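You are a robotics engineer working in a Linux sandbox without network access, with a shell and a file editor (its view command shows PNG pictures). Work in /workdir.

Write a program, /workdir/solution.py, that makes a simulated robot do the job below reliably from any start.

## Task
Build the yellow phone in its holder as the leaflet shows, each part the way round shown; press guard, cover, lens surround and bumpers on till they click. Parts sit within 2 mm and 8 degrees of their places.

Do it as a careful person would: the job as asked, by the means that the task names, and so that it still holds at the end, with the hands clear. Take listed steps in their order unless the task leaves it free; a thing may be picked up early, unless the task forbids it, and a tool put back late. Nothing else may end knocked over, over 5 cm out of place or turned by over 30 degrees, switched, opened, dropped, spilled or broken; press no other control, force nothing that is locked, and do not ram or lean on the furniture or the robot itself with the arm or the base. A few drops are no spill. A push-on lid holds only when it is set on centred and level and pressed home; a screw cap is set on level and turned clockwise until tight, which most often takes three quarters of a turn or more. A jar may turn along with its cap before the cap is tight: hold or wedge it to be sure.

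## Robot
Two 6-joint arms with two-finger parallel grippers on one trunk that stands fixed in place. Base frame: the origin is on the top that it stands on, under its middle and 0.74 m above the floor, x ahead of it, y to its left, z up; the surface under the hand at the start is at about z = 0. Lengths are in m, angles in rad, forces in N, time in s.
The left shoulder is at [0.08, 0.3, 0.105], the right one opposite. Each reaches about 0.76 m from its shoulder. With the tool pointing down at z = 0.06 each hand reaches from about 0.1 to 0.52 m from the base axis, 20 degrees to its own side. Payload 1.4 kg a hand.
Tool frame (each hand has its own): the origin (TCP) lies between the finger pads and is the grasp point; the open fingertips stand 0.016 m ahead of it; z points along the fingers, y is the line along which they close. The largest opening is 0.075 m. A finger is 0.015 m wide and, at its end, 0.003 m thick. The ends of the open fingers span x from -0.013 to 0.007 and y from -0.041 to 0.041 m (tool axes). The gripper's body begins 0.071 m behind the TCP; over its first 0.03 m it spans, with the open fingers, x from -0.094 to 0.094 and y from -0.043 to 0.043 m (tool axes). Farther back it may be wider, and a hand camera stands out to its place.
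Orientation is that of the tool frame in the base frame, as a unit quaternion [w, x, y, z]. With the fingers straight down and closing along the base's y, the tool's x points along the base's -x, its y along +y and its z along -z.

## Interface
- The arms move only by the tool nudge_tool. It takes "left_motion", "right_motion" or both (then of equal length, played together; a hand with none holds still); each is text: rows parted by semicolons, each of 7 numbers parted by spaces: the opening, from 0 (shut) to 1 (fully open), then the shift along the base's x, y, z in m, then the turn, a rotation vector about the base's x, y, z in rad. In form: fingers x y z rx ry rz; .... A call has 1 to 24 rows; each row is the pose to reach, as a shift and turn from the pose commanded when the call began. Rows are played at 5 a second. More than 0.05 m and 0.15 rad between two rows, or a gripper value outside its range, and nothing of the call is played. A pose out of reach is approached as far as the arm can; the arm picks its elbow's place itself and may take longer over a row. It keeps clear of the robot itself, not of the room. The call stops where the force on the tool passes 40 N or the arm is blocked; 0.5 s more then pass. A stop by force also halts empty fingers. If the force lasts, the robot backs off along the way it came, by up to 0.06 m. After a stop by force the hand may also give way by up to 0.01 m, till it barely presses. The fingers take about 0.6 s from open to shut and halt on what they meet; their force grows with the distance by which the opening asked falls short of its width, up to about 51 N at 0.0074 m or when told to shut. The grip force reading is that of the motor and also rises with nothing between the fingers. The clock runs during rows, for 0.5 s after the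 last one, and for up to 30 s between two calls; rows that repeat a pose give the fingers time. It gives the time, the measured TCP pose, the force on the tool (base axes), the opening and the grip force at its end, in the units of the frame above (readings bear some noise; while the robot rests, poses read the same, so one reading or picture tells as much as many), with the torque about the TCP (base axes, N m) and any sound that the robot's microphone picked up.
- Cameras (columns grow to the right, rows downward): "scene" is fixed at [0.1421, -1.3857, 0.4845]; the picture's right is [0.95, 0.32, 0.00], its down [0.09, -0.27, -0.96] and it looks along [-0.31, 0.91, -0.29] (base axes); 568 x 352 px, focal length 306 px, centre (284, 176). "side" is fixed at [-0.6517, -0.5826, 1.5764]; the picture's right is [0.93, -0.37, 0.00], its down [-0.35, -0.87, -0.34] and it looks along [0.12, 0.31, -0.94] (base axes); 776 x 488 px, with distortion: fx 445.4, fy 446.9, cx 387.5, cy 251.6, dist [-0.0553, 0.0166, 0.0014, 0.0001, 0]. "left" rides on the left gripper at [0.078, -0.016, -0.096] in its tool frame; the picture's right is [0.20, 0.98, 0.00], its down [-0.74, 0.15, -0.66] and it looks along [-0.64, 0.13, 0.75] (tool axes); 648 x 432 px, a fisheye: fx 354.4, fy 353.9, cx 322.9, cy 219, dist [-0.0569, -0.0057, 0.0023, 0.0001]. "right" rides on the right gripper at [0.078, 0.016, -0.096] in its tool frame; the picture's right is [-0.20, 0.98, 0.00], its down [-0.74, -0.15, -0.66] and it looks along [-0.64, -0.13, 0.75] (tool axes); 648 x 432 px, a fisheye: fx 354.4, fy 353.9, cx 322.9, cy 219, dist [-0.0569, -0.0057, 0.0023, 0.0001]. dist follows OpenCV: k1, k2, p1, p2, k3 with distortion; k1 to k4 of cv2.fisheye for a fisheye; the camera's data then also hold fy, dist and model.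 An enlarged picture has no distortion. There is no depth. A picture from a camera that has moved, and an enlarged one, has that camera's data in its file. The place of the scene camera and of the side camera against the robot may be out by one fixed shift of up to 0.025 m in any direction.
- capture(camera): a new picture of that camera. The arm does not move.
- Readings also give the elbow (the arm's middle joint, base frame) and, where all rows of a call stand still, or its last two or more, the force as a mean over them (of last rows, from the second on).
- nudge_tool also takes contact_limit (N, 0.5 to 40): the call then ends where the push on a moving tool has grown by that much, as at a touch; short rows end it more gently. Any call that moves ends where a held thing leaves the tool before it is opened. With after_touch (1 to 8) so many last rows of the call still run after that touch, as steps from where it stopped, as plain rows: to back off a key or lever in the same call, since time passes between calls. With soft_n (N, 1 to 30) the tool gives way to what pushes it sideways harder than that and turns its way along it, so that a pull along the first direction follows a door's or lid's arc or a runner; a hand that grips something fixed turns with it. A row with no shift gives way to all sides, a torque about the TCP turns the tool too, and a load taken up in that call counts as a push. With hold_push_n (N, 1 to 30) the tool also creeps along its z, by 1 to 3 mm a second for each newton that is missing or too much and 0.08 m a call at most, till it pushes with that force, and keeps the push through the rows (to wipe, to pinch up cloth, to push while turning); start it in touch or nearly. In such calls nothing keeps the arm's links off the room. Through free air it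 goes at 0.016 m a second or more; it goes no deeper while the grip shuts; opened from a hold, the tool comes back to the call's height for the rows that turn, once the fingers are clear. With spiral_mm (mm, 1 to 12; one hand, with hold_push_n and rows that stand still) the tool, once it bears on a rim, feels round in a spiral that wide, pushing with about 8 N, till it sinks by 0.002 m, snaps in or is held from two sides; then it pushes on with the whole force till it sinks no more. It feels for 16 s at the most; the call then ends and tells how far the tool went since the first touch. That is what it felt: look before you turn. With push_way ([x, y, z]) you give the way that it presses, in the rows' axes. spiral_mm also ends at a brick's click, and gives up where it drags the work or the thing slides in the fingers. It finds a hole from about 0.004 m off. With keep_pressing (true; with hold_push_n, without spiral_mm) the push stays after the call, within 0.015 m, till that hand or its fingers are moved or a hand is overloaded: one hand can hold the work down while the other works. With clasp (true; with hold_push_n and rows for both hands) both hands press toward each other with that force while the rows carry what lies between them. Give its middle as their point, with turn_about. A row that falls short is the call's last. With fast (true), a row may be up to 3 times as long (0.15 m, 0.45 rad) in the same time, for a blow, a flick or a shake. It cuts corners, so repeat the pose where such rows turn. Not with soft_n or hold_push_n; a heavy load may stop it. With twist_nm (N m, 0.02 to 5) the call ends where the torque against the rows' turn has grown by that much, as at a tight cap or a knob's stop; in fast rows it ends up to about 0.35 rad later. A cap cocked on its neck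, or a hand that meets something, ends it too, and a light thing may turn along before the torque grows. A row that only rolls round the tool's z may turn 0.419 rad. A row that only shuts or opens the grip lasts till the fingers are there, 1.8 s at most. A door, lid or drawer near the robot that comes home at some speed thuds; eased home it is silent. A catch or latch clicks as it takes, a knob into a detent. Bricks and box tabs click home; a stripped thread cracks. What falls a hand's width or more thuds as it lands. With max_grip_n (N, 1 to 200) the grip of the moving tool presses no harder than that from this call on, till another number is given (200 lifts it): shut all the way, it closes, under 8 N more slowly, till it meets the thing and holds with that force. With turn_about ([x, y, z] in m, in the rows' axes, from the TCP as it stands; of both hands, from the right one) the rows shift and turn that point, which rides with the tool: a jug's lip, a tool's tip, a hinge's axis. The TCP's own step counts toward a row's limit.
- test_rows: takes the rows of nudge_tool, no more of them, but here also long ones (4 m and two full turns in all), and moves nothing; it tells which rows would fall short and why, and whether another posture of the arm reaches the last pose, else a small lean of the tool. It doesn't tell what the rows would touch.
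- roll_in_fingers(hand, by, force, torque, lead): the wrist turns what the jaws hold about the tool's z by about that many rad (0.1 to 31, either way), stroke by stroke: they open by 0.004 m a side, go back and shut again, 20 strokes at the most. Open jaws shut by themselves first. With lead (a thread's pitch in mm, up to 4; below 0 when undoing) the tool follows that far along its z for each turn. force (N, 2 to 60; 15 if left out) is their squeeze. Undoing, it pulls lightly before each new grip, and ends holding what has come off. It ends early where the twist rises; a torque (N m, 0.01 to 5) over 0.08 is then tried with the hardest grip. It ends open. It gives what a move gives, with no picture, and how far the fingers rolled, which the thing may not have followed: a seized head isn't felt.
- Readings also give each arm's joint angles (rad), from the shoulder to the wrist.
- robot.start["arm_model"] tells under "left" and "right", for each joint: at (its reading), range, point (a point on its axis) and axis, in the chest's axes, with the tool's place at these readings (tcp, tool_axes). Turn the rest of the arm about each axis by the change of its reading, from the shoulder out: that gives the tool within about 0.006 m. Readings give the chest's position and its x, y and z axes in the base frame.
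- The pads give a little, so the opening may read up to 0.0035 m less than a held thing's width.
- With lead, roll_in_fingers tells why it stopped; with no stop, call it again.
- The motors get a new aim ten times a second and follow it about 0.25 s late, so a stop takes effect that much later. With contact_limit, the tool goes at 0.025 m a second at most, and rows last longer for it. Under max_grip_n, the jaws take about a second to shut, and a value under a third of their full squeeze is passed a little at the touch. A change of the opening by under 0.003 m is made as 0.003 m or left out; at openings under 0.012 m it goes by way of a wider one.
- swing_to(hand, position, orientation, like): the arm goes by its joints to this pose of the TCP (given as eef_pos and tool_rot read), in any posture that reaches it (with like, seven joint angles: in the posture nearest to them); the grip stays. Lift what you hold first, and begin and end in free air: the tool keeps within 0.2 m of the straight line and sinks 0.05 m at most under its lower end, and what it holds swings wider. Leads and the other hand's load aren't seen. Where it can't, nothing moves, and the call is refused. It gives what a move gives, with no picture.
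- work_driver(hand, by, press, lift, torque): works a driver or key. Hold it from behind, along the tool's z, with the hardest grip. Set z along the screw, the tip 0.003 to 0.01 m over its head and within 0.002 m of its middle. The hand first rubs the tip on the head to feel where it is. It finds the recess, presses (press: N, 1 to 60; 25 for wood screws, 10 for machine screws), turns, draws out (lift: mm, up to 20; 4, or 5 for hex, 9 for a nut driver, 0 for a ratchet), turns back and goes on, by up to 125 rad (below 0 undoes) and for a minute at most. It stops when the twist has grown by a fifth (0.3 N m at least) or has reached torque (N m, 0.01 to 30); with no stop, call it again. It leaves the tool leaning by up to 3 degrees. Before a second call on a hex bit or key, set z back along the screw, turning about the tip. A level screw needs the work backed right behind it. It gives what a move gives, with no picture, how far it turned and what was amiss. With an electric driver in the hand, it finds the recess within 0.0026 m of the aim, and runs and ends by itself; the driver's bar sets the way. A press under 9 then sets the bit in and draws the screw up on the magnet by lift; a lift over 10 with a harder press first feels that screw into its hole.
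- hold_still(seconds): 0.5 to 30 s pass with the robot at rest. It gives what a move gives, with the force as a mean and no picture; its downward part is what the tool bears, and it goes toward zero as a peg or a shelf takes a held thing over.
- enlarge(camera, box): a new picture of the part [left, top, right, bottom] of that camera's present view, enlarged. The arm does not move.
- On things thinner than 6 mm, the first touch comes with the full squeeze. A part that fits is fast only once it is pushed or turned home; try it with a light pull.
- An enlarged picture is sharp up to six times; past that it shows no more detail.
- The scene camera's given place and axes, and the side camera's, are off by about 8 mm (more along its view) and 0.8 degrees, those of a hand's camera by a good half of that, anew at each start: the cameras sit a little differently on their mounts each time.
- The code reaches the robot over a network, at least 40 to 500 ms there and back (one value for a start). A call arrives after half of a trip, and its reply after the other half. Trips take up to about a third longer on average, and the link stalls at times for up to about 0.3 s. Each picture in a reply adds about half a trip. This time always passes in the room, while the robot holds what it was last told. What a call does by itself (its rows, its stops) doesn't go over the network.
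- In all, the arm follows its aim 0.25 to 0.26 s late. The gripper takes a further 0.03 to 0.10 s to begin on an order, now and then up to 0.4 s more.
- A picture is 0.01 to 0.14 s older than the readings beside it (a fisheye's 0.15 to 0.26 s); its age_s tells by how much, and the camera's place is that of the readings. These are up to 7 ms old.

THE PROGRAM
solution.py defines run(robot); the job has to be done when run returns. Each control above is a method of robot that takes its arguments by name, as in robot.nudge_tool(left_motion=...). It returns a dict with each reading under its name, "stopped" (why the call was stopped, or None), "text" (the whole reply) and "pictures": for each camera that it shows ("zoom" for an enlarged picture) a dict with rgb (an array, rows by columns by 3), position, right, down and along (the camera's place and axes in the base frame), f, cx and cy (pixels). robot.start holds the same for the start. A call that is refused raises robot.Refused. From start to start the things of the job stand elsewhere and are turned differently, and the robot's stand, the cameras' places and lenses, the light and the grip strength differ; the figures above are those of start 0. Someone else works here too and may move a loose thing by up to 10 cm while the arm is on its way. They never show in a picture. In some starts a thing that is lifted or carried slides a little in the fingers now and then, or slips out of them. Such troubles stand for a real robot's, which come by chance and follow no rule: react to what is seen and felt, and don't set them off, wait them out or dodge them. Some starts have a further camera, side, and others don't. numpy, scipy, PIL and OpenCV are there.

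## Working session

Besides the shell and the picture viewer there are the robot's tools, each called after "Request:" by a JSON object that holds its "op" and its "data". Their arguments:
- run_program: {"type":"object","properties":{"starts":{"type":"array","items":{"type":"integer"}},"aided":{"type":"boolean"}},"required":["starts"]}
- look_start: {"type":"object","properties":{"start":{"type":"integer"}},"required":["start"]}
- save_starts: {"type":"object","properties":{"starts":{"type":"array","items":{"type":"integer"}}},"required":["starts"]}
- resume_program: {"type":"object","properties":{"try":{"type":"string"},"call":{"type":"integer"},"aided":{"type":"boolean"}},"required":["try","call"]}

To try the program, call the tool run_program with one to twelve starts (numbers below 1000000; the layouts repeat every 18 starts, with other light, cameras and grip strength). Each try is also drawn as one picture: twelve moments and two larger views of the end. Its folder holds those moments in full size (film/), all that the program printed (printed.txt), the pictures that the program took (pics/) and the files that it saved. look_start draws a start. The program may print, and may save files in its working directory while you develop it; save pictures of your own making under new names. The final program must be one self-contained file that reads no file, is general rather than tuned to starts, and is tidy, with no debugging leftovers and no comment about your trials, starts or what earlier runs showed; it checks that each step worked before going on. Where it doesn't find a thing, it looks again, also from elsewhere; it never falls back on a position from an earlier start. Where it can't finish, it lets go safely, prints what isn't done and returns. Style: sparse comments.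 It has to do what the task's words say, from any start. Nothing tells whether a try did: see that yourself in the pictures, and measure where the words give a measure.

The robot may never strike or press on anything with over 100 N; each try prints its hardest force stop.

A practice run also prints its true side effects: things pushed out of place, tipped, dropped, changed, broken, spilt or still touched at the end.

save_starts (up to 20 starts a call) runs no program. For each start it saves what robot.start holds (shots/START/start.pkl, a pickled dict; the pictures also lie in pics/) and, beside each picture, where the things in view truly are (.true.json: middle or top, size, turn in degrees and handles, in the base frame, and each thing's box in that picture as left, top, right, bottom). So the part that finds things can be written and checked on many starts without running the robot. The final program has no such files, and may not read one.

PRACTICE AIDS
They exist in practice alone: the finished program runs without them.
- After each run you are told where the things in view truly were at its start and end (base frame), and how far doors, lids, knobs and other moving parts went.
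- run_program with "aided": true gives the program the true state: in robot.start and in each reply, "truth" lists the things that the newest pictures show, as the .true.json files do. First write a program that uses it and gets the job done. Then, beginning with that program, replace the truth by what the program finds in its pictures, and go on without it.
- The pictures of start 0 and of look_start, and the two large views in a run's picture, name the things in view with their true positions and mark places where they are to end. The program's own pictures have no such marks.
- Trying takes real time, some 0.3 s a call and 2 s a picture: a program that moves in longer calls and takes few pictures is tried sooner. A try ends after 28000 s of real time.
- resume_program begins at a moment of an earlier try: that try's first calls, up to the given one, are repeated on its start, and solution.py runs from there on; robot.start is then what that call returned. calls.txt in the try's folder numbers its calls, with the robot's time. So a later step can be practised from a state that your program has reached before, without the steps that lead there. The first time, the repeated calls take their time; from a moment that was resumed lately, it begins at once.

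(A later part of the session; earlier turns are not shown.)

```bash
cd /workdir && cat src/c_view.py src/d_rig.py src/e_arm.py
```

```text
class View:
    """A picture with its camera's pose in the work axes."""

    def __init__(self, picture, T):
        self.rgb, self.T = picture.get('rgb'), T
        self.f = np.array([picture['f'], picture.get('fy', picture['f'])])
        self.centre = np.array([picture['cx'], picture['cy']]) - 0.5
        self.dist = picture.get('dist')

    @property
    def eye(self):
        return self.T[:3, 3]

    def project(self, points):
        v = (points - self.eye) @ self.T[:3, :3]
        if self.dist is None:
            return v[..., :2] / np.maximum(v[..., 2:], 1e-3) * self.f + self.centre
        r = norm(v[..., :2]) + 1e-9
        a = np.arctan2(r, v[..., 2])
        a = a * np.polyval([*self.dist[::-1], 1], np.minimum(a * a, 2))
        return v[..., :2] * (a / r)[..., None] * self.f + self.centre

    def inside(self, uv, margin=2):
        return ((uv >= margin) & (uv < np.array(self.rgb.shape[1::-1]) - 1 - margin)).all(-1)

    def sees(self, points):
        return self.inside(self.project(points)) & (unit(points - self.eye) @ self.T[:3, 2] > 0.62)

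    def pixels_per_mm(self, point):
        across = unit(np.cross(point - self.eye, self.T[:3, 1]))
        return norm(self.project(point + across) - self.project(point))

    def smooth(self, sigma):
        return self.blurred(min(max(round(2 * sigma) / 2, 0.7), 8))

    @lru_cache(8)
    def blurred(self, sigma):
        return cv2.GaussianBlur(self.rgb.astype(np.float32), (0, 0), sigma)

    def from_above(self, middle, size, mm):
        """The picture laid on a level plane; gives colours, the cells' points and which are seen."""
        axes = [np.arange(-s / 2, s / 2 + 1e-6, mm) for s in size]
        points = np.stack(np.meshgrid(*axes, [0], indexing='ij'), -1)[:, :, 0] + middle
        image = self.smooth(0.4 * mm * self.f[0] / norm(middle - self.eye))
        return sample(image, self.project(points)), points, self.sees(points)


def sample(image, uv):
    """Interpolated image values at a table of pixel positions."""
    return cv2.remap(image, np.ascontiguousarray(uv, np.float32), None, cv2.INTER_LINEAR,
                     borderMode=cv2.BORDER_REPLICATE)


def yellowness(rgb):
    return (rgb[..., 0] + rgb[..., 1]) / 2 - rgb[..., 2] - 2 * np.maximum(0, rgb[..., 0] - 1.6 * rgb[..., 1])


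def find_edges(view, points, tangents, outward, reach, contrast, grain=0.0):
    """For each model point the best step in the picture across its edge, within reach (mm)."""
    uv = view.project(points)
    along = unit(view.project(points + 0.1 * tangents) - uv)
    normal = along[:, ::-1] * (1, -1)
    normal *= np.sign(((view.project(points + 0.1 * outward) - uv) * normal).sum(1))[:, None]
    scale = view.pixels_per_mm(points.mean(0))
    span = max(reach * scale, 1.5)
    step = max(0.5, span / 12, grain * scale)
    s = np.arange(-round(span / step) - 4, round(span / step) + 5) * step
    line = uv[:, None] + normal[:, None] * s[:, None]
    image = view.smooth(1.3 * step)
    stride = along[:, None] * max(1.2, (0.2 + 3 * grain) * scale)
    profile = sum(sample(image, line + k * stride) for k in (-1, 0, 1)) / 3
    strength = contrast(profile[:, :-6], profile[:, 3:-3], profile[:, 6:])
    s = s[3:-3]
    peak = np.zeros_like(strength)
    inner = strength[:, 1:-1]
    peak[:, 1:-1] = np.maximum(inner, 0) * ((inner >= strength[:, 2:]) & (inner >= strength[:, :-2]))
    best = np.clip((np.sqrt(peak) * (1 - 0.5 * (s / s[-1]) ** 2)).argmax(1), 1, len(s) - 2)
    i = np.arange(len(uv))
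    a, b, c = strength[i, best - 1], strength[i, best], strength[i, best + 1]
    offset = s[best] + step * np.clip(0.5 * (a - c) / np.minimum(a - 2 * b + c, -1e-3), -0.5, 0.5)
    seen = view.inside(line[:, 0]) & view.inside(line[:, -1])
    return uv + normal * offset[:, None], normal, peak[i, best] * seen, seen, scale


class Fit:
    """A pose refined on picture edges, with its information matrix and the share of edges met."""

    def __init__(self, view, edges, T, doubt, reaches, prior=None, grain=0.0):
        prior = T if prior is None else prior
        stiffness = np.diag(np.asarray(doubt, float) ** -2) if np.ndim(doubt) == 1 else inv(doubt)
        self.T, self.support, self.count, self.information = T, 0.0, 0, np.zeros((6, 6))
        for reach in reaches:
            points, tangents, outward, trust, contrast = edges(self.T)
            if len(points) < 8:
                break
            found, normal, strength, seen, scale = find_edges(view, points, tangents, outward, reach, contrast, grain)
            body = apply(inv(self.T), points)
            weight = trust * np.clip((strength - 5) / 20, 0, 1)
            sigma = max(reach / 4, 0.35 / scale, 0.05)
            for _ in range(4):
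                points = apply(self.T, body)
                uv = view.project(points)
                miss = ((found - uv) * normal).sum(1) / scale
                slope = np.stack([((view.project(points + 0.01 * e) - uv) * normal).sum(1)
                                  for e in np.eye(3)], 1) / (0.01 * scale)
                J = np.hstack([slope, np.cross(points - self.T[:3, 3], slope)])
                w = weight / (1 + (miss / (1.5 * sigma)) ** 2) ** 2 / (3 * sigma) ** 2
                self.information = J.T * w @ J
                move = np.linalg.solve(self.information + stiffness,
                                       J.T @ (w * miss) + stiffness @ gap(prior, self.T))
                self.T = shifted(self.T, move[:3], move[3:])
            met = (strength > 9) & (abs(miss) < max(0.2, 0.8 / scale))
            self.count = int(met.sum())
            self.support = (trust * met).sum() / max((trust * seen).sum(), 1)
        self.covariance = inv(self.information + stiffness)


MAT_TOP, FLOOR, PARTITION, LEDGE, RIM = 9.0, 13.3, 17.2, 21.7, 23.5
MAT = Block((320, 500), (0, MAT_TOP), None, at=(10, 0), corner=10)
OUTER = Block((66, 140), (MAT_TOP, RIM), None, corner=8.1)
INNER = Block((60.06, 134.72), (LEDGE, RIM), None, corner=5.67)
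BAY = Block((56.4, 130.4), (PARTITION, LEDGE), None)
HOLDER = [Block((94, 76), (MAT_TOP, 20), None), Block((46, 168), (MAT_TOP, 20), None)]
WALLS = [box(*sorted((x * s, 33 * s)), -66, 66, 0, z) for s in (1, -1) for x, z in ((28.2, LEDGE), (30, RIM))] + [
    box(-29, 29, *sorted((y * s, 70 * s)), 0, z) for s in (1, -1) for y, z in ((65.2, LEDGE), (67.4, RIM))]
STAND, LEAFLET_FOOT, LEAFLET_LEAN = 16.0, 6.5, 0.72
# A finger's sections: height above its end, front, back and thickness.
FINGER = np.array([(0, 5.6, -5.6, 2.8), (0.85, 5.6, -5.6, 2.82), (21.85, 5.6, -24, 6.75), (76, 26, -42, 30)])
# The hand's profile farther up, from the fingers' backs round to the camera: x, height, reach beside the opening.
PROFILE = np.array([(-33, 32, 11), (-42, 41, 14), (-52, 48, 17), (-62, 54, 20), (-72, 58, 21), (-82, 61, 23),
                    (-96, 65, 25), (-96, 120, 25), (-50, 70, 27), (8, 36, 13), (9, 55, 20), (12, 78, 30),
                    (45, 108, 20), (78, 97, 20), (100, 108, 20)])


def rim_edges(eye, covered):
    """Points of the yellow rim's outline, with their normals."""
    P, N, _ = OUTER.outline(1.5)
    far = ((eye - P) * N).sum(1) < 0
    Q, M, _ = INNER.outline(1.5)
    wall_shows = (((eye - Q) * M).sum(1) < 0) & (not covered)
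    return np.vstack([np.c_[P + Z * RIM, N][far], np.c_[Q + Z * np.where(wall_shows, LEDGE, RIM)[:, None], -M]])


def mat_edges(eye):
    P, N, _ = MAT.outline(5.0)
    near = ((eye - P) * N).sum(1) > 0
    return np.c_[P + Z * (MAT_TOP - 0.8 * near)[:, None], N][abs(N).max(1) > 0.999]


def grid_lines():
    """Points of the lines printed on the mat, with their normals."""
    rows = []
    for across, along, i in ((X, Y, 0), (Y, X, 1)):
        spans = MAT.half - 20
        for line in np.arange(-spans[i], spans[i] + 1, 20):
            for t in np.arange(-spans[1 - i] + 2.5, spans[1 - i], 5):
                rows.append([*(across * line + along * t + (*MAT.at, MAT_TOP)), *across])
    rows = np.array(rows)
    return rows[~Block((100, 170), (0, 0), None).covers(rows)]


GRID = grid_lines()


def rig_contrast(kind):
    """How clearly a picture shows the rim (kind 0), the mat's edge (1) or a grid line (2)."""
    def contrast(inner, middle, outer):
        step = inner - outer
        sides = np.minimum(inner[..., 1], outer[..., 1])
        on_mat = middle[..., 2] > 1.3 * middle[..., 0]
        line = 900 * (sides - middle[..., 1]) / (sides + 20) * on_mat * (norm(step) < 15)
        return np.choose(kind[:, None], [yellowness(inner) - yellowness(outer), step[..., 2] - step[..., 0], line])
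    return contrast


def finger_section(up):
    return [np.interp(up, FINGER[:, 0], column) for column in FINGER.T[1:]]


def finger_edges(opening):
    """The fingers' outline as their own camera sees it, in the tool's axes."""
    rows = []
    for s in (1, -1):
        def corner(rear, outer, up):
            up += FINGER[1, 0]
            front, back, thick = finger_section(up)
            return np.array([back if rear else front - 0.015 * up, s * (opening / 2 + outer * thick), -up])
        for a, b, out, n in ((corner(0, 1, 1.5), corner(0, 1, 17), s * Y, 16),
                             (corner(1, 0, 2), corner(1, 0, 18), -s * Y, 16),
                             (corner(1, 0, 0) + X, corner(0, 0, 0) - X, -s * Y, 10),
                             (corner(0, 0.45, 0), corner(0, 0.8, 0), Z, 5)):
            rows += [np.r_[p, unit(b - a), out] for p in np.linspace(a, b, n)]
    return np.hsplit(np.array(rows), 3)


def finger_hulls(opening, margin):
    """The corners of the fingers' lower and upper halves, in the tool's axes."""
    corners = [[(x, opening / 2 + y, margin - up) for x in (front + margin, back - margin) for y in (-margin, thick + margin)]
               for up, front, back, thick in FINGER[1:]]
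    return [np.array(corners[i] + corners[i + 1]) * (1, side, 1) for i in (0, 1) for side in (1, -1)]


def finger_solids(opening, margin=0.0):
    return [solid(points) for points in finger_hulls(opening, margin)] + [box(-20, 30, -70, 70, -140, -72)]


def hand_points(width, opening, margin):
    """Points round the room that the hand takes while it opens from one width to another."""
    rows = []
    for up in (0, 1, 2, 3.5, 5.5, 8, 12, 17, 24):
        front, back, thick = finger_section(up)
        xs = np.linspace(back - margin, front + margin, 8 if up < 1 else 5)
        ys = np.linspace(width / 2 + 0.3, opening / 2 + thick + margin, 4 if up < 1 else 3)
        rows += [(x, side * y, -up) for x in xs for y in ys for side in (1, -1)
                 if up < 1 or x in xs[[0, -1]] or y == ys[-1]]
    return np.array(rows + [(x, y * (opening / 2 + side + margin), margin - up)
                            for x, up, side in PROFILE for y in np.linspace(-1, 1, 7)])


TIP = pose(16.85 * Z)
OPEN, CRUISE = 75.0, 42.0


def reading_pose(reply, side):
    w, x, y, z = reply[side + '_tool_rot']
    return pose(np.array(reply[side + '_eef_pos']) * 1000, Rotation.from_quat([x, y, z, w]).as_matrix()) @ TIP


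class Chain:
    """The joints of one arm, as read. Works on stacks of postures too."""

    def __init__(self, start, side):
        m = {k: np.array(v) for k, v in start['arm_model'][side].items()}
        self.used = norm(m['axis']) > 0.5
        self.zero, self.limits = m['at'][self.used], m['range'][self.used]
        chest = np.array(start['chest position']) * 1000
        self.points, self.axes = m['point'][self.used] * 1000 + chest, unit(m['axis'][self.used])
        self.tool = pose(m['tcp'] * 1000 + chest, Rotation.from_matrix(m['tool_axes'].T).as_matrix()) @ TIP

    def forward(self, q):
        """The tool's pose and its Jacobian."""
        T = pose(np.zeros(q.shape[:-1] + (3,)))
        axes, points = [], []
        for i, (axis, point) in enumerate(zip(self.axes, self.points)):
            axes.append(T[..., :3, :3] @ axis)
            points.append(T[..., :3, :3] @ point + T[..., :3, 3])
            R = turn(axis * (q[..., i:i + 1] - self.zero[i]))
            T = T @ pose(point - R @ point, R)
        T = T @ self.tool
        columns = [np.concatenate([np.cross(a, T[..., :3, 3] - p), a], -1) for a, p in zip(axes, points)]
        return T, np.stack(columns, -1)

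    def inverse(self, T, q=None):
        """Joint angles for T, and whether they reach it."""
        if q is None:
            q = np.zeros(T.shape[:-2] + (6,)) + self.zero
            wrist = (T @ (inv(self.tool) @ np.r_[self.points[5], 1]))[..., :3] - self.points[0]
            bearing = np.arctan2(wrist[..., 1], wrist[..., 0])
            roll = np.arctan2(-T[..., 0, 1], T[..., 1, 1]) - bearing
            q[..., 0] = bearing * self.axes[0, 2]
            q[..., 5] = ((roll + np.pi) % (2 * np.pi) - np.pi) * np.sign(self.axes[5, 2])
        for _ in range(16):
            now, J = self.forward(q)
            scale = np.array([1, 1, 1, 200, 200, 200])
            miss, J = gap(T, now) * scale, J * scale[:, None]
            if abs(miss).max() < 0.005:
                break
            Jt = np.swapaxes(J, -1, -2)
            step = np.linalg.solve(Jt @ J + 4 * np.eye(6), Jt @ miss[..., None])[..., 0]
            q = q + step * np.minimum(1, 0.4 / (abs(step).max(-1, keepdims=True) + 1e-9))
        return q, abs(miss).max(-1) < 0.1

    def margin(self, q):
        """The angle left to a joint's limit or to the stretched elbow."""
        return np.minimum(np.minimum(q - self.limits[:, 0], self.limits[:, 1] - q).min(-1), (q[..., 2] - 0.5) / 2)

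    def room(self, q):
        """Roughly, the room left between the hand and the robot's own body."""
        T = self.forward(q)[0]
        hand = np.array([(0, 0, 0), (0, 0, -62), (94, 0, -105), (-94, 0, -105)]) @ np.swapaxes(T[..., :3, :3], -1, -2)
        hand += T[..., None, :3, 3]
        own, trunk, other = (norm(hand[..., :2] - self.points[0, :2] * (k * k, k)) for k in (1, 0, -1))
        room = np.minimum(own - (84, 118, 72, 100), np.minimum(trunk - 115, other - (84, 98, 72, 116)))
        return np.maximum(room, hand[..., 2] - 200).min(-1)


class Arm:
    """One arm with its camera. Poses are true ones, in the work axes."""

    # Joint offsets, sag of the three pitch joints, the camera's turn on its mount, the base's shift.
    DOUBT = np.r_[8 * DEG, [3 * DEG] * 5, [4 * DEG / 1000] * 3, [0.4 * DEG] * 3, 40, 40, 2]

    def __init__(self, robot, side, relief):
        self.robot, self.side, self.relief = robot, side, relief
        self.out = 1 if side == 'left' else -1
        self.chain = Chain(robot.start, side)
        self.lens = {k: v for k, v in robot.start['pictures'][side].items() if k != 'rgb'}
        self.lens_pose = inv(reading_pose(robot.start, side)) @ self.picture_pose(self.lens)
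        self.base = pose()
        self.errors = np.zeros(len(self.DOUBT))
        self.sightings, self.barred = [], []
        self.balance = [np.array([0.455, 1, 1.43])]
        self.local = np.zeros(6)
        self.grip, self.load = OPEN, None
        self.parked = self.clicked = self.height_known = False
        self.note(robot.start)
        self.aim = self.read

    @staticmethod
    def picture_pose(p):
        return pose(p['position'] * 1000, Rotation.from_matrix(np.c_[p['right'], p['down'], p['along']]).as_matrix())

    def note(self, reply):
        self.reply = reply
        joints = np.array(reply[self.side + '_joint angles'])[self.chain.used]
        self.read = reading_pose(reply, self.side)
        # The joints give the orientation more finely than the rounded quaternion.
        self.read[:3, :3] = self.chain.forward(joints)[0][:3, :3]
        self.q = self.chain.inverse(self.read, joints)[0]
        self.opening = reply[self.side + '_opening'] * 1000
        self.force = np.array(reply[self.side + '_ft_force'])
        self.clicked |= any('heard' in line and ('snap' in line or 'click' in line) for line in reply['text'].split('\n'))

    def bend(self, q, errors):
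        bend = np.zeros(q.shape) + errors[:6]
        bend[..., 1:4] += errors[6:9] * self.chain.forward(q)[1][..., 2, 1:4]
        return bend

    def true_pose(self, q, errors):
        return self.base @ pose(errors[12:]) @ self.chain.forward(q + self.bend(q, errors))[0]

    def mount(self, errors):
        return pose(R=turn(errors[9:12])) @ self.lens_pose

    @property
    def tool(self):
        return shifted(self.true_pose(self.q, self.errors), self.local[:3], self.local[3:])

    @property
    def camera(self):
        return self.tool @ self.mount(self.errors)

    @property
    def shoulder(self):
        return apply(self.base, self.chain.points[0] * (1, 1, 0))

    def joints_for(self, T):
        """The readings at which the tool truly is at T, and their margin to the limits."""
        T = inv(self.base @ pose(self.errors[12:])) @ shifted(T, -self.local[:3], -self.local[3:])
        true, reached = self.chain.inverse(T)
        q = true - self.bend(true - self.bend(true, self.errors), self.errors)
        return q, np.where(reached, self.chain.margin(q), -9)

    def ease(self, T):
        """The margin at poses, to the robot's body too; there is none near a pose that the robot would not take."""
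        q, margin = self.joints_for(T)
        margin = np.minimum(margin, self.chain.room(q) / 200)
        for bar in self.barred:
            margin[(norm(T[:, :2, 3] - bar[:2, 3]) < 25) & ((T * bar)[:, :3, :3].sum((1, 2)) > 2.85)] = -9
        return margin

    def ahead(self, points):
        """Which points lie in front of the robot's own body."""
        points = apply(inv(self.base), points)[..., :2]
        return (points[..., 0] > 105) & (norm(abs(points) - abs(self.chain.points[0, :2])) > 75)

    def bar(self, T):
        self.barred.append(T)
        raise Trouble(f'the {self.side} hand did not get to {T[:3, 3].round()}')

    def calibrate(self):
        """Fits the arm's errors to the camera poses that were seen."""
        q, seen, weights = (np.array(column) for column in zip(*self.sightings))

        def misses(errors):
            tools = self.true_pose(q, errors)
            miss = weights @ gap(seen @ inv(self.mount(errors)), tools)[..., None]
            return np.r_[miss.ravel(), errors / self.DOUBT]

        self.errors = least_squares(misses, self.errors, x_scale=self.DOUBT, loss='soft_l1', f_scale=2.5).x

    def rows(self, path, grip):
        steps = gap(np.array(path) @ inv(TIP), self.aim @ inv(TIP)) / [1000, 1000, 1000, 1, 1, 1]
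        return {self.side + '_motion': ';'.join(' '.join(f'{v:.5f}' for v in (grip / OPEN, *step)) for step in steps)}

    def allows(self, poses):
        """Asks the robot whether the shut hand can go through these poses."""
        return 'short' not in self.robot.test_rows(**self.rows([self.reading_for(T) for T in poses], 0))['text']

    def play(self, path, grip=None, **options):
        """Plays read poses as rows, and keeps track of what is commanded."""
        self.grip = self.grip if grip is None else grip
        self.note(self.robot.nudge_tool(**self.rows(path, self.grip), **options))
        whole = not (self.reply['stopped'] or 'out of reach' in self.reply['text'])
        self.aim, self.parked = path[-1] if whole else self.read, False
        if self.load and self.opening < self.load.width / 2:
            self.load.part.T, part, self.load = self.tool @ self.load.hold, self.load.part, None
            raise Slipped(part)
        return whole

    def reading_for(self, T):
        q, margin = self.joints_for(T)
        if margin < -0.1:
            raise Trouble(f'the {self.side} hand cannot reach {T[..., :3, 3].round()}')
        return self.chain.forward(q)[0]

    def line(self, T, grip=None, pace=30.0, rest=0, **options):
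        """A short straight move."""
        step = gap(self.reading_for(T), self.aim)
        n = int(np.clip(np.ceil(max(norm(step[:3]) / pace, norm(step[3:]) / 0.12)), 1, 24 - rest))
        path = [shifted(self.aim, *(step * k / n).reshape(2, 3)) for k in range(1, n + 1)]
        return self.play(path + path[-1:] * rest, grip, **options)

    def travel(self, T, grip=None, rest=1):
        """A move by the joints that sinks no lower than its ends and climbs over what is in the way."""
        self.local = np.zeros(6)
        outline = np.vstack([hand_points(0, self.opening, 2)] + ([self.load.outline] if self.load else []))
        goal, share = self.reading_for(T), np.linspace(0, 1, 200)
        for _ in range(4):
            q0, q1 = self.chain.inverse(self.aim, self.q)[0], self.chain.inverse(goal)[0]
            q = q0 + (q1 - q0) * share[:, None]
            true = self.true_pose(q, self.errors)
            rise = true[0, 2, 3] + (true[-1, 2, 3] - true[0, 2, 3]) * share - true[:, 2, 3]
            need = self.relief.lift(shifted(true, rise[:, None] * Z), outline, COVER_TOP + 5) + 4
            climb = np.clip((need - 200 * abs(share - share[:, None])).max(1), 0, 400 * np.minimum(share, 1 - share))
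            path = shifted(self.chain.forward(q)[0], (rise + climb)[:, None] * Z)
            steps = gap(path[1:] @ inv(TIP), path[:-1] @ inv(TIP))
            length = np.r_[0, np.cumsum(np.maximum(norm(steps[:, :3]) / (30 if self.load else 42), norm(steps[:, 3:]) / 0.12))]
            n = max(int(np.ceil(length[-1])), 1)
            rows = list(path[np.searchsorted(length, length[-1] * np.arange(1, n) / n)]) + [goal] * (1 + rest)
            if self.play(rows[:24], grip) and len(rows) <= 24:
                return
        self.bar(T)

    def rise(self, height, grip=None, pace=12.0):
        """Draws the hand up, keeping the fingers in their own planes."""
        way = Z - self.tool[:3, 1] * self.tool[2, 1]
        poses = shifted(self.tool, np.linspace(1, 0.1, 10)[:, None] * height * way / way[2])
        self.line(poses[np.argmax(self.joints_for(poses)[1] > -0.02)], grip, pace)

    def circle(self, T, radii, rise=0.7):
        """Goes round T at the given radii."""
        angles = np.arange(len(radii)) * np.pi / 2
        ways = np.c_[np.cos(angles), np.sin(angles), rise * np.cos(angles + 1)] * np.array(radii)[:, None]
        return self.play(list(shifted(self.reading_for(T), ways)))

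    def settle(self, T, within=0.45, rise=0.7, radius=4.0):
        """Comes to rest at T; dying circles free the joints from their friction.

        A lasting miss is taken for sag and made up for, unless that does not help, as when the hand is caught.
        """
        sag = np.zeros((2, 3))
        for k in range(4):
            self.circle(T, np.linspace(radius, 0, 16), rise)
            miss = gap(self.aim, self.read).reshape(2, 3)
            if norm(miss[0]) < within:
                return True
            if miss[0, 2] < -2.8 or k and norm(miss[0]) > 1.6 and norm(sag[0]) > 1:
                self.aim = shifted(self.aim, *sag)
                return False
            step = miss / (1 + 2.25 / (miss[0] @ miss[0]))
            self.aim, sag = shifted(self.aim, *-step), sag + step
        return True

    def fingers(self, grip, **options):
        return self.play([self.aim] * 2, grip, **options)

    def look(self, point=None, radius=40.0):
        """A picture of the whole view, or an enlarged one of so many mm round a point."""
        if point is None:
            return View(self.robot.capture(camera=self.side)['pictures'][self.side], self.camera)
        whole = View(self.lens, self.camera)
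        size = np.array(self.robot.start['pictures'][self.side]['rgb'].shape[1::-1])
        half = np.clip(radius * whole.f[0] / norm(point - whole.eye), 54, 200)
        middle = np.clip(whole.project(np.asarray(point, float)), half, size - half)
        area = [int(v) for v in (*(middle - half), *(middle + half))]
        return View(self.robot.enlarge(camera=self.side, box=area)['pictures']['zoom'], self.camera)

    def hand_solids(self, tool=None, margin=0.5):
        return placed(finger_solids(self.opening, margin), self.tool if tool is None else tool)

    def hand_hulls(self, tool):
        return [apply(tool, points) for points in finger_hulls(self.opening, 0.3)]

    def find_fingers(self):
        """Sets the camera's place on the hand from a picture of the open fingers."""
        view = self.look(self.tool[:3, 3], 58)
        view.T = self.lens_pose
        points, tangents, outward = finger_edges(OPEN)

        def edges(T):
            return (apply(T, points), tangents @ T[:3, :3].T, outward @ T[:3, :3].T, np.ones(len(points)),
                    lambda inner, _, outer: (outer - inner).mean(-1) * (inner.max(-1) < 150))

        fits = [Fit(view, edges, pose(shift), [4, 4, 4] + [0.45 * DEG] * 3, (6, 4, 2, 1, 0.6, 0.4), pose())
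                for shift in (0 * X, 4 * X, -4 * X, 4 * Y, -4 * Y)]
        best = max(fits, key=lambda fit: fit.support)
        if best.support > 0.7:
            self.lens_pose = inv(best.T) @ self.lens_pose
        return best.support > 0.7

    def fit_rig(self, view, doubt, reaches, trust=(1, 0.2, 0), covered=False, others=()):
        """The tool's pose that puts the rim, the mat's edge and its grid where the view shows them."""
        tool, hand = view.T @ inv(self.mount(self.errors)), finger_solids(self.opening, 0.7)

        def edges(A):
            T = A @ inv(tool)
            eye = apply(inv(T), view.eye)
            sets = rim_edges(eye, covered), mat_edges(eye), GRID
            rows = np.vstack([np.c_[s, np.full(len(s), k)] for k, s in enumerate(sets) if trust[k]])
            points = apply(T, rows[:, :3])
            rows = rows[view.inside(view.project(points)) & (unit(points - view.eye) @ view.T[:3, 2] > 0.65)]
            rows = rows[~hidden(rows[:, :3], eye, placed(hand, inv(T) @ tool) + list(others))]
            normals, kind = rows[:, 3:6] @ T[:3, :3].T, rows[:, 6].astype(int)
            return (apply(T, rows[:, :3]), np.cross(T[:3, 2], normals), normals, np.array(trust)[kind],
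                    rig_contrast(kind))

        fit = Fit(view, edges, tool, doubt, reaches, grain=0.2 if trust[2] else 0)
        fit.T = tool @ inv(fit.T) @ tool
        return fit

    def note_sighting(self, fit):
        """Adds a pose that was seen to the calibration."""
        play = np.diag([0.6, 0.6, 0.4, 0.12 * DEG, 0.12 * DEG, 0.12 * DEG]) ** 2
        seen = inv(fit.information + np.diag([1e-4] * 3 + [1] * 3))
        self.sightings.append((self.q, fit.T @ self.mount(self.errors), np.linalg.cholesky(inv(play + seen)).T))
        self.calibrate()
```

```bash
cd /workdir && cat src/f_locate.py src/g_parts.py src/h_bench.py
```

```text
def find_phone(arm):
    """Candidates for the phone's pose in the present axes, from the yellow ring in a wide view."""
    view = arm.look()
    mm = 2.0
    colours, points, seen = view.from_above(arm.tool[:3, 3] * (1, 1, 0) + Z * RIM, (700, 700), mm)
    yellow = np.clip(yellowness(colours) / 60 - 0.5, 0, 1) * seen
    yellow = cv2.GaussianBlur(yellow.astype(np.float32), (0, 0), 1.2)
    grid = np.stack(np.mgrid[-45:46, -45:46, :1], -1).reshape(-1, 3) * mm
    found = []
    for yaw in np.arange(-90, 90, 6) * DEG:
        depth = clearance(grid @ turn(Z * yaw), [OUTER.planes()[:-2]]).reshape(91, 91)
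        ring, beside = abs(depth + 2) < 4, (depth < -10) | (abs(depth - 12) < 4)
        match = cv2.filter2D(yellow, -1, ring / ring.sum() - beside / beside.sum(), borderType=cv2.BORDER_CONSTANT)
        cell = np.unravel_index(match.argmax(), match.shape)
        found.append((match.max(), pose(points[cell] * (1, 1, 0), turn(Z * yaw))))
    return view, [T for _, T in sorted(found, key=lambda f: -f[0])[:4]]


def facing(arm, point, height, rolls, leans=(0, 0.2, -0.25, 0.4, -0.5, 0.6, 0.8)):
    """Tool poses that point at the point from that far if they can, with the least lean for each roll."""
    way = point - arm.shoulder
    bearing = turn(Z * np.arctan2(way[1], way[0]))
    for distance in sorted({height, 70, 100, 150}, key=lambda distance: abs(distance - height)):
        for roll in rolls:
            R = bearing @ turn(-Y * np.array(leans)[:, None]) @ turn(Z * roll) @ DOWN
            poses = pose(point - R[:, :, 2] * distance, R)
            clear = arm.relief.lift(poses, hand_points(0, OPEN, 0), COVER_TOP) < -8
            yield from poses[(arm.ease(poses) > 0.08) & clear][:1]


def tiles(arm):
    """Points for views that together show an arm's side of the bench, and the table round its shoulder."""
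    grid = [np.array([x, y * arm.out, MAT_TOP]) for y in (0, 140, 280) for x in (155, 25, -105, -235)]
    ring = [arm.shoulder + turn(Z * bearing * arm.out) @ arm.base[:3, 0] * 150 + MAT_TOP * Z for bearing in (0.8, -0.1, -1)]
    return [point for point in grid if arm.ahead(point - 70 * X) and norm(point - arm.shoulder) > 190] + ring + [
        apply(arm.base, (150, 60 * arm.out, MAT_TOP))]


def park(arm):
    if not arm.parked:
        if arm.tool[2, 3] < 70:
            arm.rise(80 - arm.tool[2, 3], pace=25)
        arm.travel(arm.base @ pose((240, 420 * arm.out, 150), turn(Z * 0.6 * arm.out) @ DOWN), OPEN, rest=0)
        arm.parked = True


def settle_in(arm):
    """Finds the phone, and learns where the arm, its camera and its fingers truly are."""
    reaches = (12, 8, 5, 3, 1.5, 1, 0.7)
    fingers_found = False
    for x, y, yaw in ((270, 110, -0.65), (300, 250, -0.2), (200, 20, -1.0), (380, 150, -0.4)) * 2:
        arm.travel(pose((x, y * arm.out, 130), turn(Z * yaw * arm.out) @ DOWN), OPEN)
        fingers_found = fingers_found or arm.find_fingers()
        view, candidates = find_phone(arm)
        fits = []
        for T in candidates:
            arm.base = inv(T)
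            view.T = arm.camera
            fits.append((arm.fit_rig(view, [15] * 3 + [4 * DEG] * 3, reaches), arm.base))
        fit, arm.base = max(fits, key=lambda f: f[0].count)
        if fingers_found and fit.support > 0.7 and fit.count > 150:
            break
        arm.base = pose()
    else:
        raise Trouble(f'the {arm.side} hand did not find the phone')
    whole = fit.T @ inv(arm.read)
    spin = turn(Z * np.arctan2(whole[1, 0], whole[0, 0]))
    arm.base = pose((fit.T[:3, 3] - spin @ arm.read[:3, 3]) * (1, 1, 0), spin)
    arm.note_sighting(fit)
    for y, height, roll, lean in ((30, 50, 0, 0.45), (40, 50, 1.2, 0), (40, 45, 0, 0), (20, 55, -1.2, 0)):
        T = next(facing(arm, np.array([0, y * arm.out, RIM]), height, [roll], lean + np.array([0, 0.2, 0.4])), None)
        if T is not None:
            arm.travel(T)
            fit = arm.fit_rig(arm.look(), [6] * 3 + [1.5 * DEG] * 3, reaches)
            if fit.support > 0.7:
                arm.note_sighting(fit)


DARK, SLATE, SILVER, TABLE, PALE, WHITE, RED, ORANGE, AMBER, GOLD, GREEN, NAVY = range(1, 13)
COVER_TOP = LEDGE + 3
STUDS = [(23.6 * i, 60 * j) for j in (1, -1) for i in (1, -1)]


class Kind:
    """A kind of part. Its own axes are those it has in the phone, from the middle of its underside.

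    The mouth is the height over its place at which it meets what takes it. One that clicks is
    pressed with up to so many newtons.
    """

    def __init__(self, name, places, symmetry, blocks, mouth=PARTITION - FLOOR, push=0, walls=None):
        self.name, self.symmetry, self.mouth, self.push, self.clicks = name, symmetry, mouth, push, push > 0
        self.places = [pose(p) for p in places]
        self.body = blocks[0]
        self.size = np.r_[2 * self.body.half, max(b.z[1] for b in blocks)]
        self.radius = norm(self.body.half)
        self.middle = Z * self.size[2] / 2
        self.chunky = self.size[2] > 0.3 * self.size[:2].min()
        self.step = np.clip(self.radius / 16, 0.6, 1.5)
        self.shape = Shape(blocks, self.step, np.clip(self.radius / 7, 1.1, 2.6), walls)
        self.sparse = Shape(blocks, 9, self.radius / 4.5, walls).faces
        self.colours = sorted({b.colour for b in blocks if b.colour})
        self.hull = np.vstack([b.hull() for b in blocks])

    def alike(self, T):
        """The poses in which the part looks as it does at T."""
        n = self.symmetry or 12
        return T @ pose(R=turn(Z * np.arange(n)[:, None] * 2 * np.pi / n))

    def twins(self, T):
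        """Other poses in which the part has much the same outline as at T."""
        axes = (X, Y, Z) if self.symmetry == 1 else (X,)
        pivots = [self.middle] + [self.body.z[1] / 2 * Z] * (not self.chunky)
        return [T @ pose(pivot, turn(np.pi * axis)) @ pose(-pivot) for pivot in pivots for axis in axes]


def disc(diameter, z, colour, **more):
    return Block((diameter, diameter), z, colour, corner=diameter / 2, **more)


LOGIC = Kind('logic board', [(0, 34.43, FLOOR)], 1, [
    Block((54.6, 25), (0, 1.2), GREEN, corner=1),
    Block((22, 23), (1.2, 3), SILVER, at=(15.2, 0)), Block((6, 22.8), (1.2, 3), DARK, at=(-22, 0)),
    Block((12.6, 12.6), (1.2, 3), DARK, at=(-4.8, 5)), Block((8, 8), (1.2, 3), DARK, at=(-8, -7.5))])
BLUE = Kind('blue camera', [(-8.75, 56.95, FLOOR)], 4, [
    Block((12, 12), (0, 6.05), NAVY, bevel=0.3), disc(8.4, (6.05, 7.8), DARK, bevel=0.2)])
LARGE = Kind('large camera', [(7.27, 56.95, FLOOR)], 4, [
    Block((15, 15), (0, 5.8), SILVER, bevel=0.3), disc(11.1, (5.8, 7.5), DARK, bevel=0.2)])
EARPIECE = Kind('earpiece', [(-22.21, 56.95, FLOOR)], 2, [
    Block((10, 15), (0, 5.55), RED, bevel=0.3), Block((5.1, 10.1), (5.55, 5.55), DARK, corner=2.55)])
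SELFIE = Kind('selfie camera', [(22.27, 56.95, FLOOR)], 4, [
    Block((10, 10), (0, 5.65), AMBER, bevel=0.3), Block((7.5, 7.5), (5.65, 6.1), GOLD)])
PORT = Kind('port board', [(0, -53.59, FLOOR)], 1, [
    Block((16, 21), (0, 1.05), GREEN, corner=1), Block((12, 4), (1.05, 3), DARK, at=(0, 6.5)),
    Block((8.7, 7.2), (1.05, 4.05), SILVER, at=(0, -6.2), corner=1.2, bevel=0.8)])
SPEAKER = Kind('loudspeaker', [(18.88, -53.59, FLOOR)], 2, [
    Block((16.4, 21), (0, 7.1), DARK, bevel=0.4), Block((10.1, 14.1), (7.1, 7.1), PALE, corner=2)])
MOTOR = Kind('vibration motor', [(-19.01, -53.59, FLOOR)], 2, [
    Block((9, 16), (0, 5.35), SILVER, bevel=0.4), Block((8.8, 5.1), (5.35, 5.35), WHITE)])
GUARD = Kind('guard', [(0, 34.43, PARTITION)], 2, [Block((55, 28.1), (0, 3.5), WHITE, corner=1.6)] + [
    Block((2.35, 16), (3.5, 3.5), None, at=(x, 0), corner=1.17) for x in (-15, -5, 5, 15)], 1.5, 26)
BATTERY = Kind('battery', [(0, -10.55, FLOOR)], 1, [
    Block((54.6, 60), (0, 7.6), DARK, bevel=0.3), Block((54, 6.7), (7.6, 7.6), ORANGE, at=(0, 26.35))])
COVER = Kind('cover', [(0, 0, LEDGE)], 1, [
    Block((59.4, 133.9), (0, 3), SLATE, corner=5.3), Block((28, 13), (3, 5), DARK, at=(0, 56.95), corner=3)] + [
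    disc(4.9, (3, 5), SILVER, at=at, bevel=0.4) for at in STUDS] + [
    Block((38, 2), (3, 3), None, at=(0, y)) for y in (-40, -32)], RIM - LEDGE, 32)
SURROUND = Kind('lens surround', [(0, 56.95, COVER_TOP)], 2, [
    Block((33.9, 18.8), (0, 3.45), SILVER, corner=5.3),
    Block((28.9, 13.8), (0, 3.45), None, corner=3.3, hollow=True)], 2, 28, [
    box(-13, 13, 6.9, 9.4, 0, 3.45), box(-13, 13, -9.4, -6.9, 0, 3.45),
    box(14.45, 16.95, -5.5, 5.5, 0, 3.45), box(-16.95, -14.45, -5.5, 5.5, 0, 3.45)])
BUMPER = Kind('bumper', [(*at, COVER_TOP) for at in STUDS], 0, [
    disc(10.45, (0, 4.95), ORANGE), disc(8.2, (4.95, 6), ORANGE, bevel=0.3)], 2, 20)
# In the leaflet's order.
KINDS = [LOGIC, BLUE, LARGE, EARPIECE, SELFIE, PORT, SPEAKER, MOTOR, GUARD, BATTERY, COVER, SURROUND, BUMPER]


class Part:
    def __init__(self, kind, T):
        self.kind, self.T, self.seated = kind, T, False
        self.worth = self.share = self.support = 0.0
        self.covariance = None

    @property
    def middle(self):
        return apply(self.T, self.kind.middle)

    @property
    def solids(self):
        return placed(self.kind.shape.solids, self.T)

    @property
    def sure(self):
        return self.seated or self.support > 0.5 and self.worth > 20 * self.kind.radius

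    @property
    def flat(self):
        return abs(self.T[2, :3]).max() > 0.9997 or (self.kind is BUMPER and abs(self.T[2, 2]) < 0.025)

    @property
    def bottom(self):
        return apply(self.T, self.kind.hull)[:, 2].min()


class Relief:
    """The height of everything that is in the hands' way, on a fine grid."""

    CORNER, CELL = np.array([-400, -520]), 0.5

    def __init__(self, z=None):
        self.z = np.zeros((1800, 2080), np.float32) if z is None else z.copy()

    def paint(self, points, height, cut=False):
        cells = (points[:, :2] - self.CORNER) / self.CELL - 0.5
        low = np.clip(cells.min(0).astype(int) - 1, 0, None)
        area = self.z[low[0]:int(cells[:, 0].max()) + 2, low[1]:int(cells[:, 1].max()) + 2]
        if area.size:
            mask = np.zeros(area.shape, np.uint8)
            cv2.fillConvexPoly(mask, cv2.convexHull((16 * (cells - low)[:, ::-1]).astype(np.int32)), 1, shift=4)
            area[mask > 0] = height if cut else np.maximum(area[mask > 0], height)

    def add(self, part):
        for block in part.kind.shape.blocks:
            if block.z[1] > block.z[0] and not block.hollow:
                points = apply(part.T, block.hull())
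                self.paint(points, points[:, 2].max())

    def at(self, points):
        cells = ((points[..., :2] - self.CORNER) / self.CELL).astype(int)
        return self.z[np.clip(cells[..., 0], 0, len(self.z) - 1), np.clip(cells[..., 1], 0, self.z.shape[1] - 1)]

    def lift(self, poses, points, floor=0.0):
        """How far the points, carried by each pose, have to rise to be clear."""
        points = points @ np.swapaxes(poses[..., :3, :3], -1, -2) + poses[..., None, :3, 3]
        return (np.maximum(self.at(points), floor) - points[..., 2]).max(-1)


class Bench:
    """What is known of the work place."""

    def __init__(self):
        self.parts, self.stands, self.leaflet = [], [], None
        self.fixed = Relief()
        self.fixed.paint(MAT.hull(), MAT_TOP)
        for block in HOLDER + [OUTER]:
            self.fixed.paint(block.hull(), block.z[1])
        self.fixed.paint(INNER.hull(), LEDGE, cut=True)
        self.fixed.paint(BAY.hull(), PARTITION, cut=True)
        for kind in (LOGIC, BATTERY):
            self.fixed.paint(apply(kind.places[0], kind.hull * 0.95), FLOOR, cut=True)

    def add_leaflet(self, foot):
        """The leaflet leans back from its foot, away from the robot."""
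        self.leaflet = apply(foot, [(LEAFLET_LEAN * max(z - LEAFLET_FOOT, 0), y, z)
                                    for z in np.linspace(0, 265, 40) for y in (-214, 214)])
        for depth in np.arange(0, 190, 1.0):
            self.fixed.paint(apply(foot, [(x, y, 0) for x in (depth - 0.5, 200) for y in (-216, 216)]),
                             LEAFLET_FOOT + 1.04 * depth / LEAFLET_LEAN + 1)

    def lacks(self, kind):
        return sum(part.kind is kind for part in self.parts) < len(kind.places)

    def add(self, part):
        self.parts.append(part)
        raised = not part.kind.chunky and part.T[2, 2] > 0.999 and abs(part.T[2, 3] - STAND) < 1
        if raised and self.fixed.at(part.middle) <= MAT_TOP and not any(
                norm(bar.mean(0) - part.middle) < 0.7 * part.kind.radius for bar in self.stands):
            self.add_stand(part)

    def add_stand(self, part):
        """A flat part that lies raised has two bars under it, which stay."""
        size = part.kind.size[:2]
        long = size == size.max()
        for end in (0.29, -0.29):
            bar = Block(np.where(long, 5, size + (8 if part.kind is SURROUND else -5)), (MAT_TOP - STAND, 0), None,
                        at=long * size * end)
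            self.stands.append(apply(part.T, bar.hull()))
            self.fixed.paint(self.stands[-1], STAND)

    def relief(self, *without):
        relief = Relief(self.fixed.z)
        for part in self.parts:
            if part not in without:
                relief.add(part)
        return relief

    def solids(self, near, reach, *without):
        """What may hide things round a point."""
        solids = [s for part in self.parts if part not in without
                  and norm(part.middle[:2] - near[:2]) < reach + part.kind.radius for s in part.solids]
        if OUTER.covers(near[None])[0] and near[2] < COVER_TOP:
            solids += WALLS
        return solids + [MAT.planes()] * int(near[2] < MAT_TOP - 1)

    def scenery(self, without):
        """Known things as corner points, their colours, and whether they hide all that came before."""
        greys = [DARK, SLATE, SILVER, PALE, WHITE]
        if self.leaflet is not None:
            yield self.leaflet[4:], ALL_COLOURS, False
            yield self.leaflet[:6], greys, False
        for points in self.stands + [block.hull() for block in HOLDER]:
            yield points, greys[2:], False
        yield OUTER.hull(), greys + [ORANGE, AMBER, GOLD], False
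        yield BAY.hull()[:4], greys, True
        for kind in (LOGIC, BATTERY):
            yield apply(kind.places[0], kind.body.hull()[:4] * 0.8), greys[2:], True
        for part in sorted(self.parts, key=lambda part: part.middle[2]):
            if part not in without:
                yield apply(part.T, part.kind.hull), part.kind.colours + [SILVER] * (part.kind is BATTERY), False
                if part.kind is COVER and part.T[2, 2] > 0:
                    yield apply(part.T, COVER.body.hull() * (0.96, 0.98, 1)), [SLATE, DARK], True
                    for stud in COVER.shape.blocks[2:6]:
                        yield apply(part.T, stud.hull()), [SILVER, PALE], False
```

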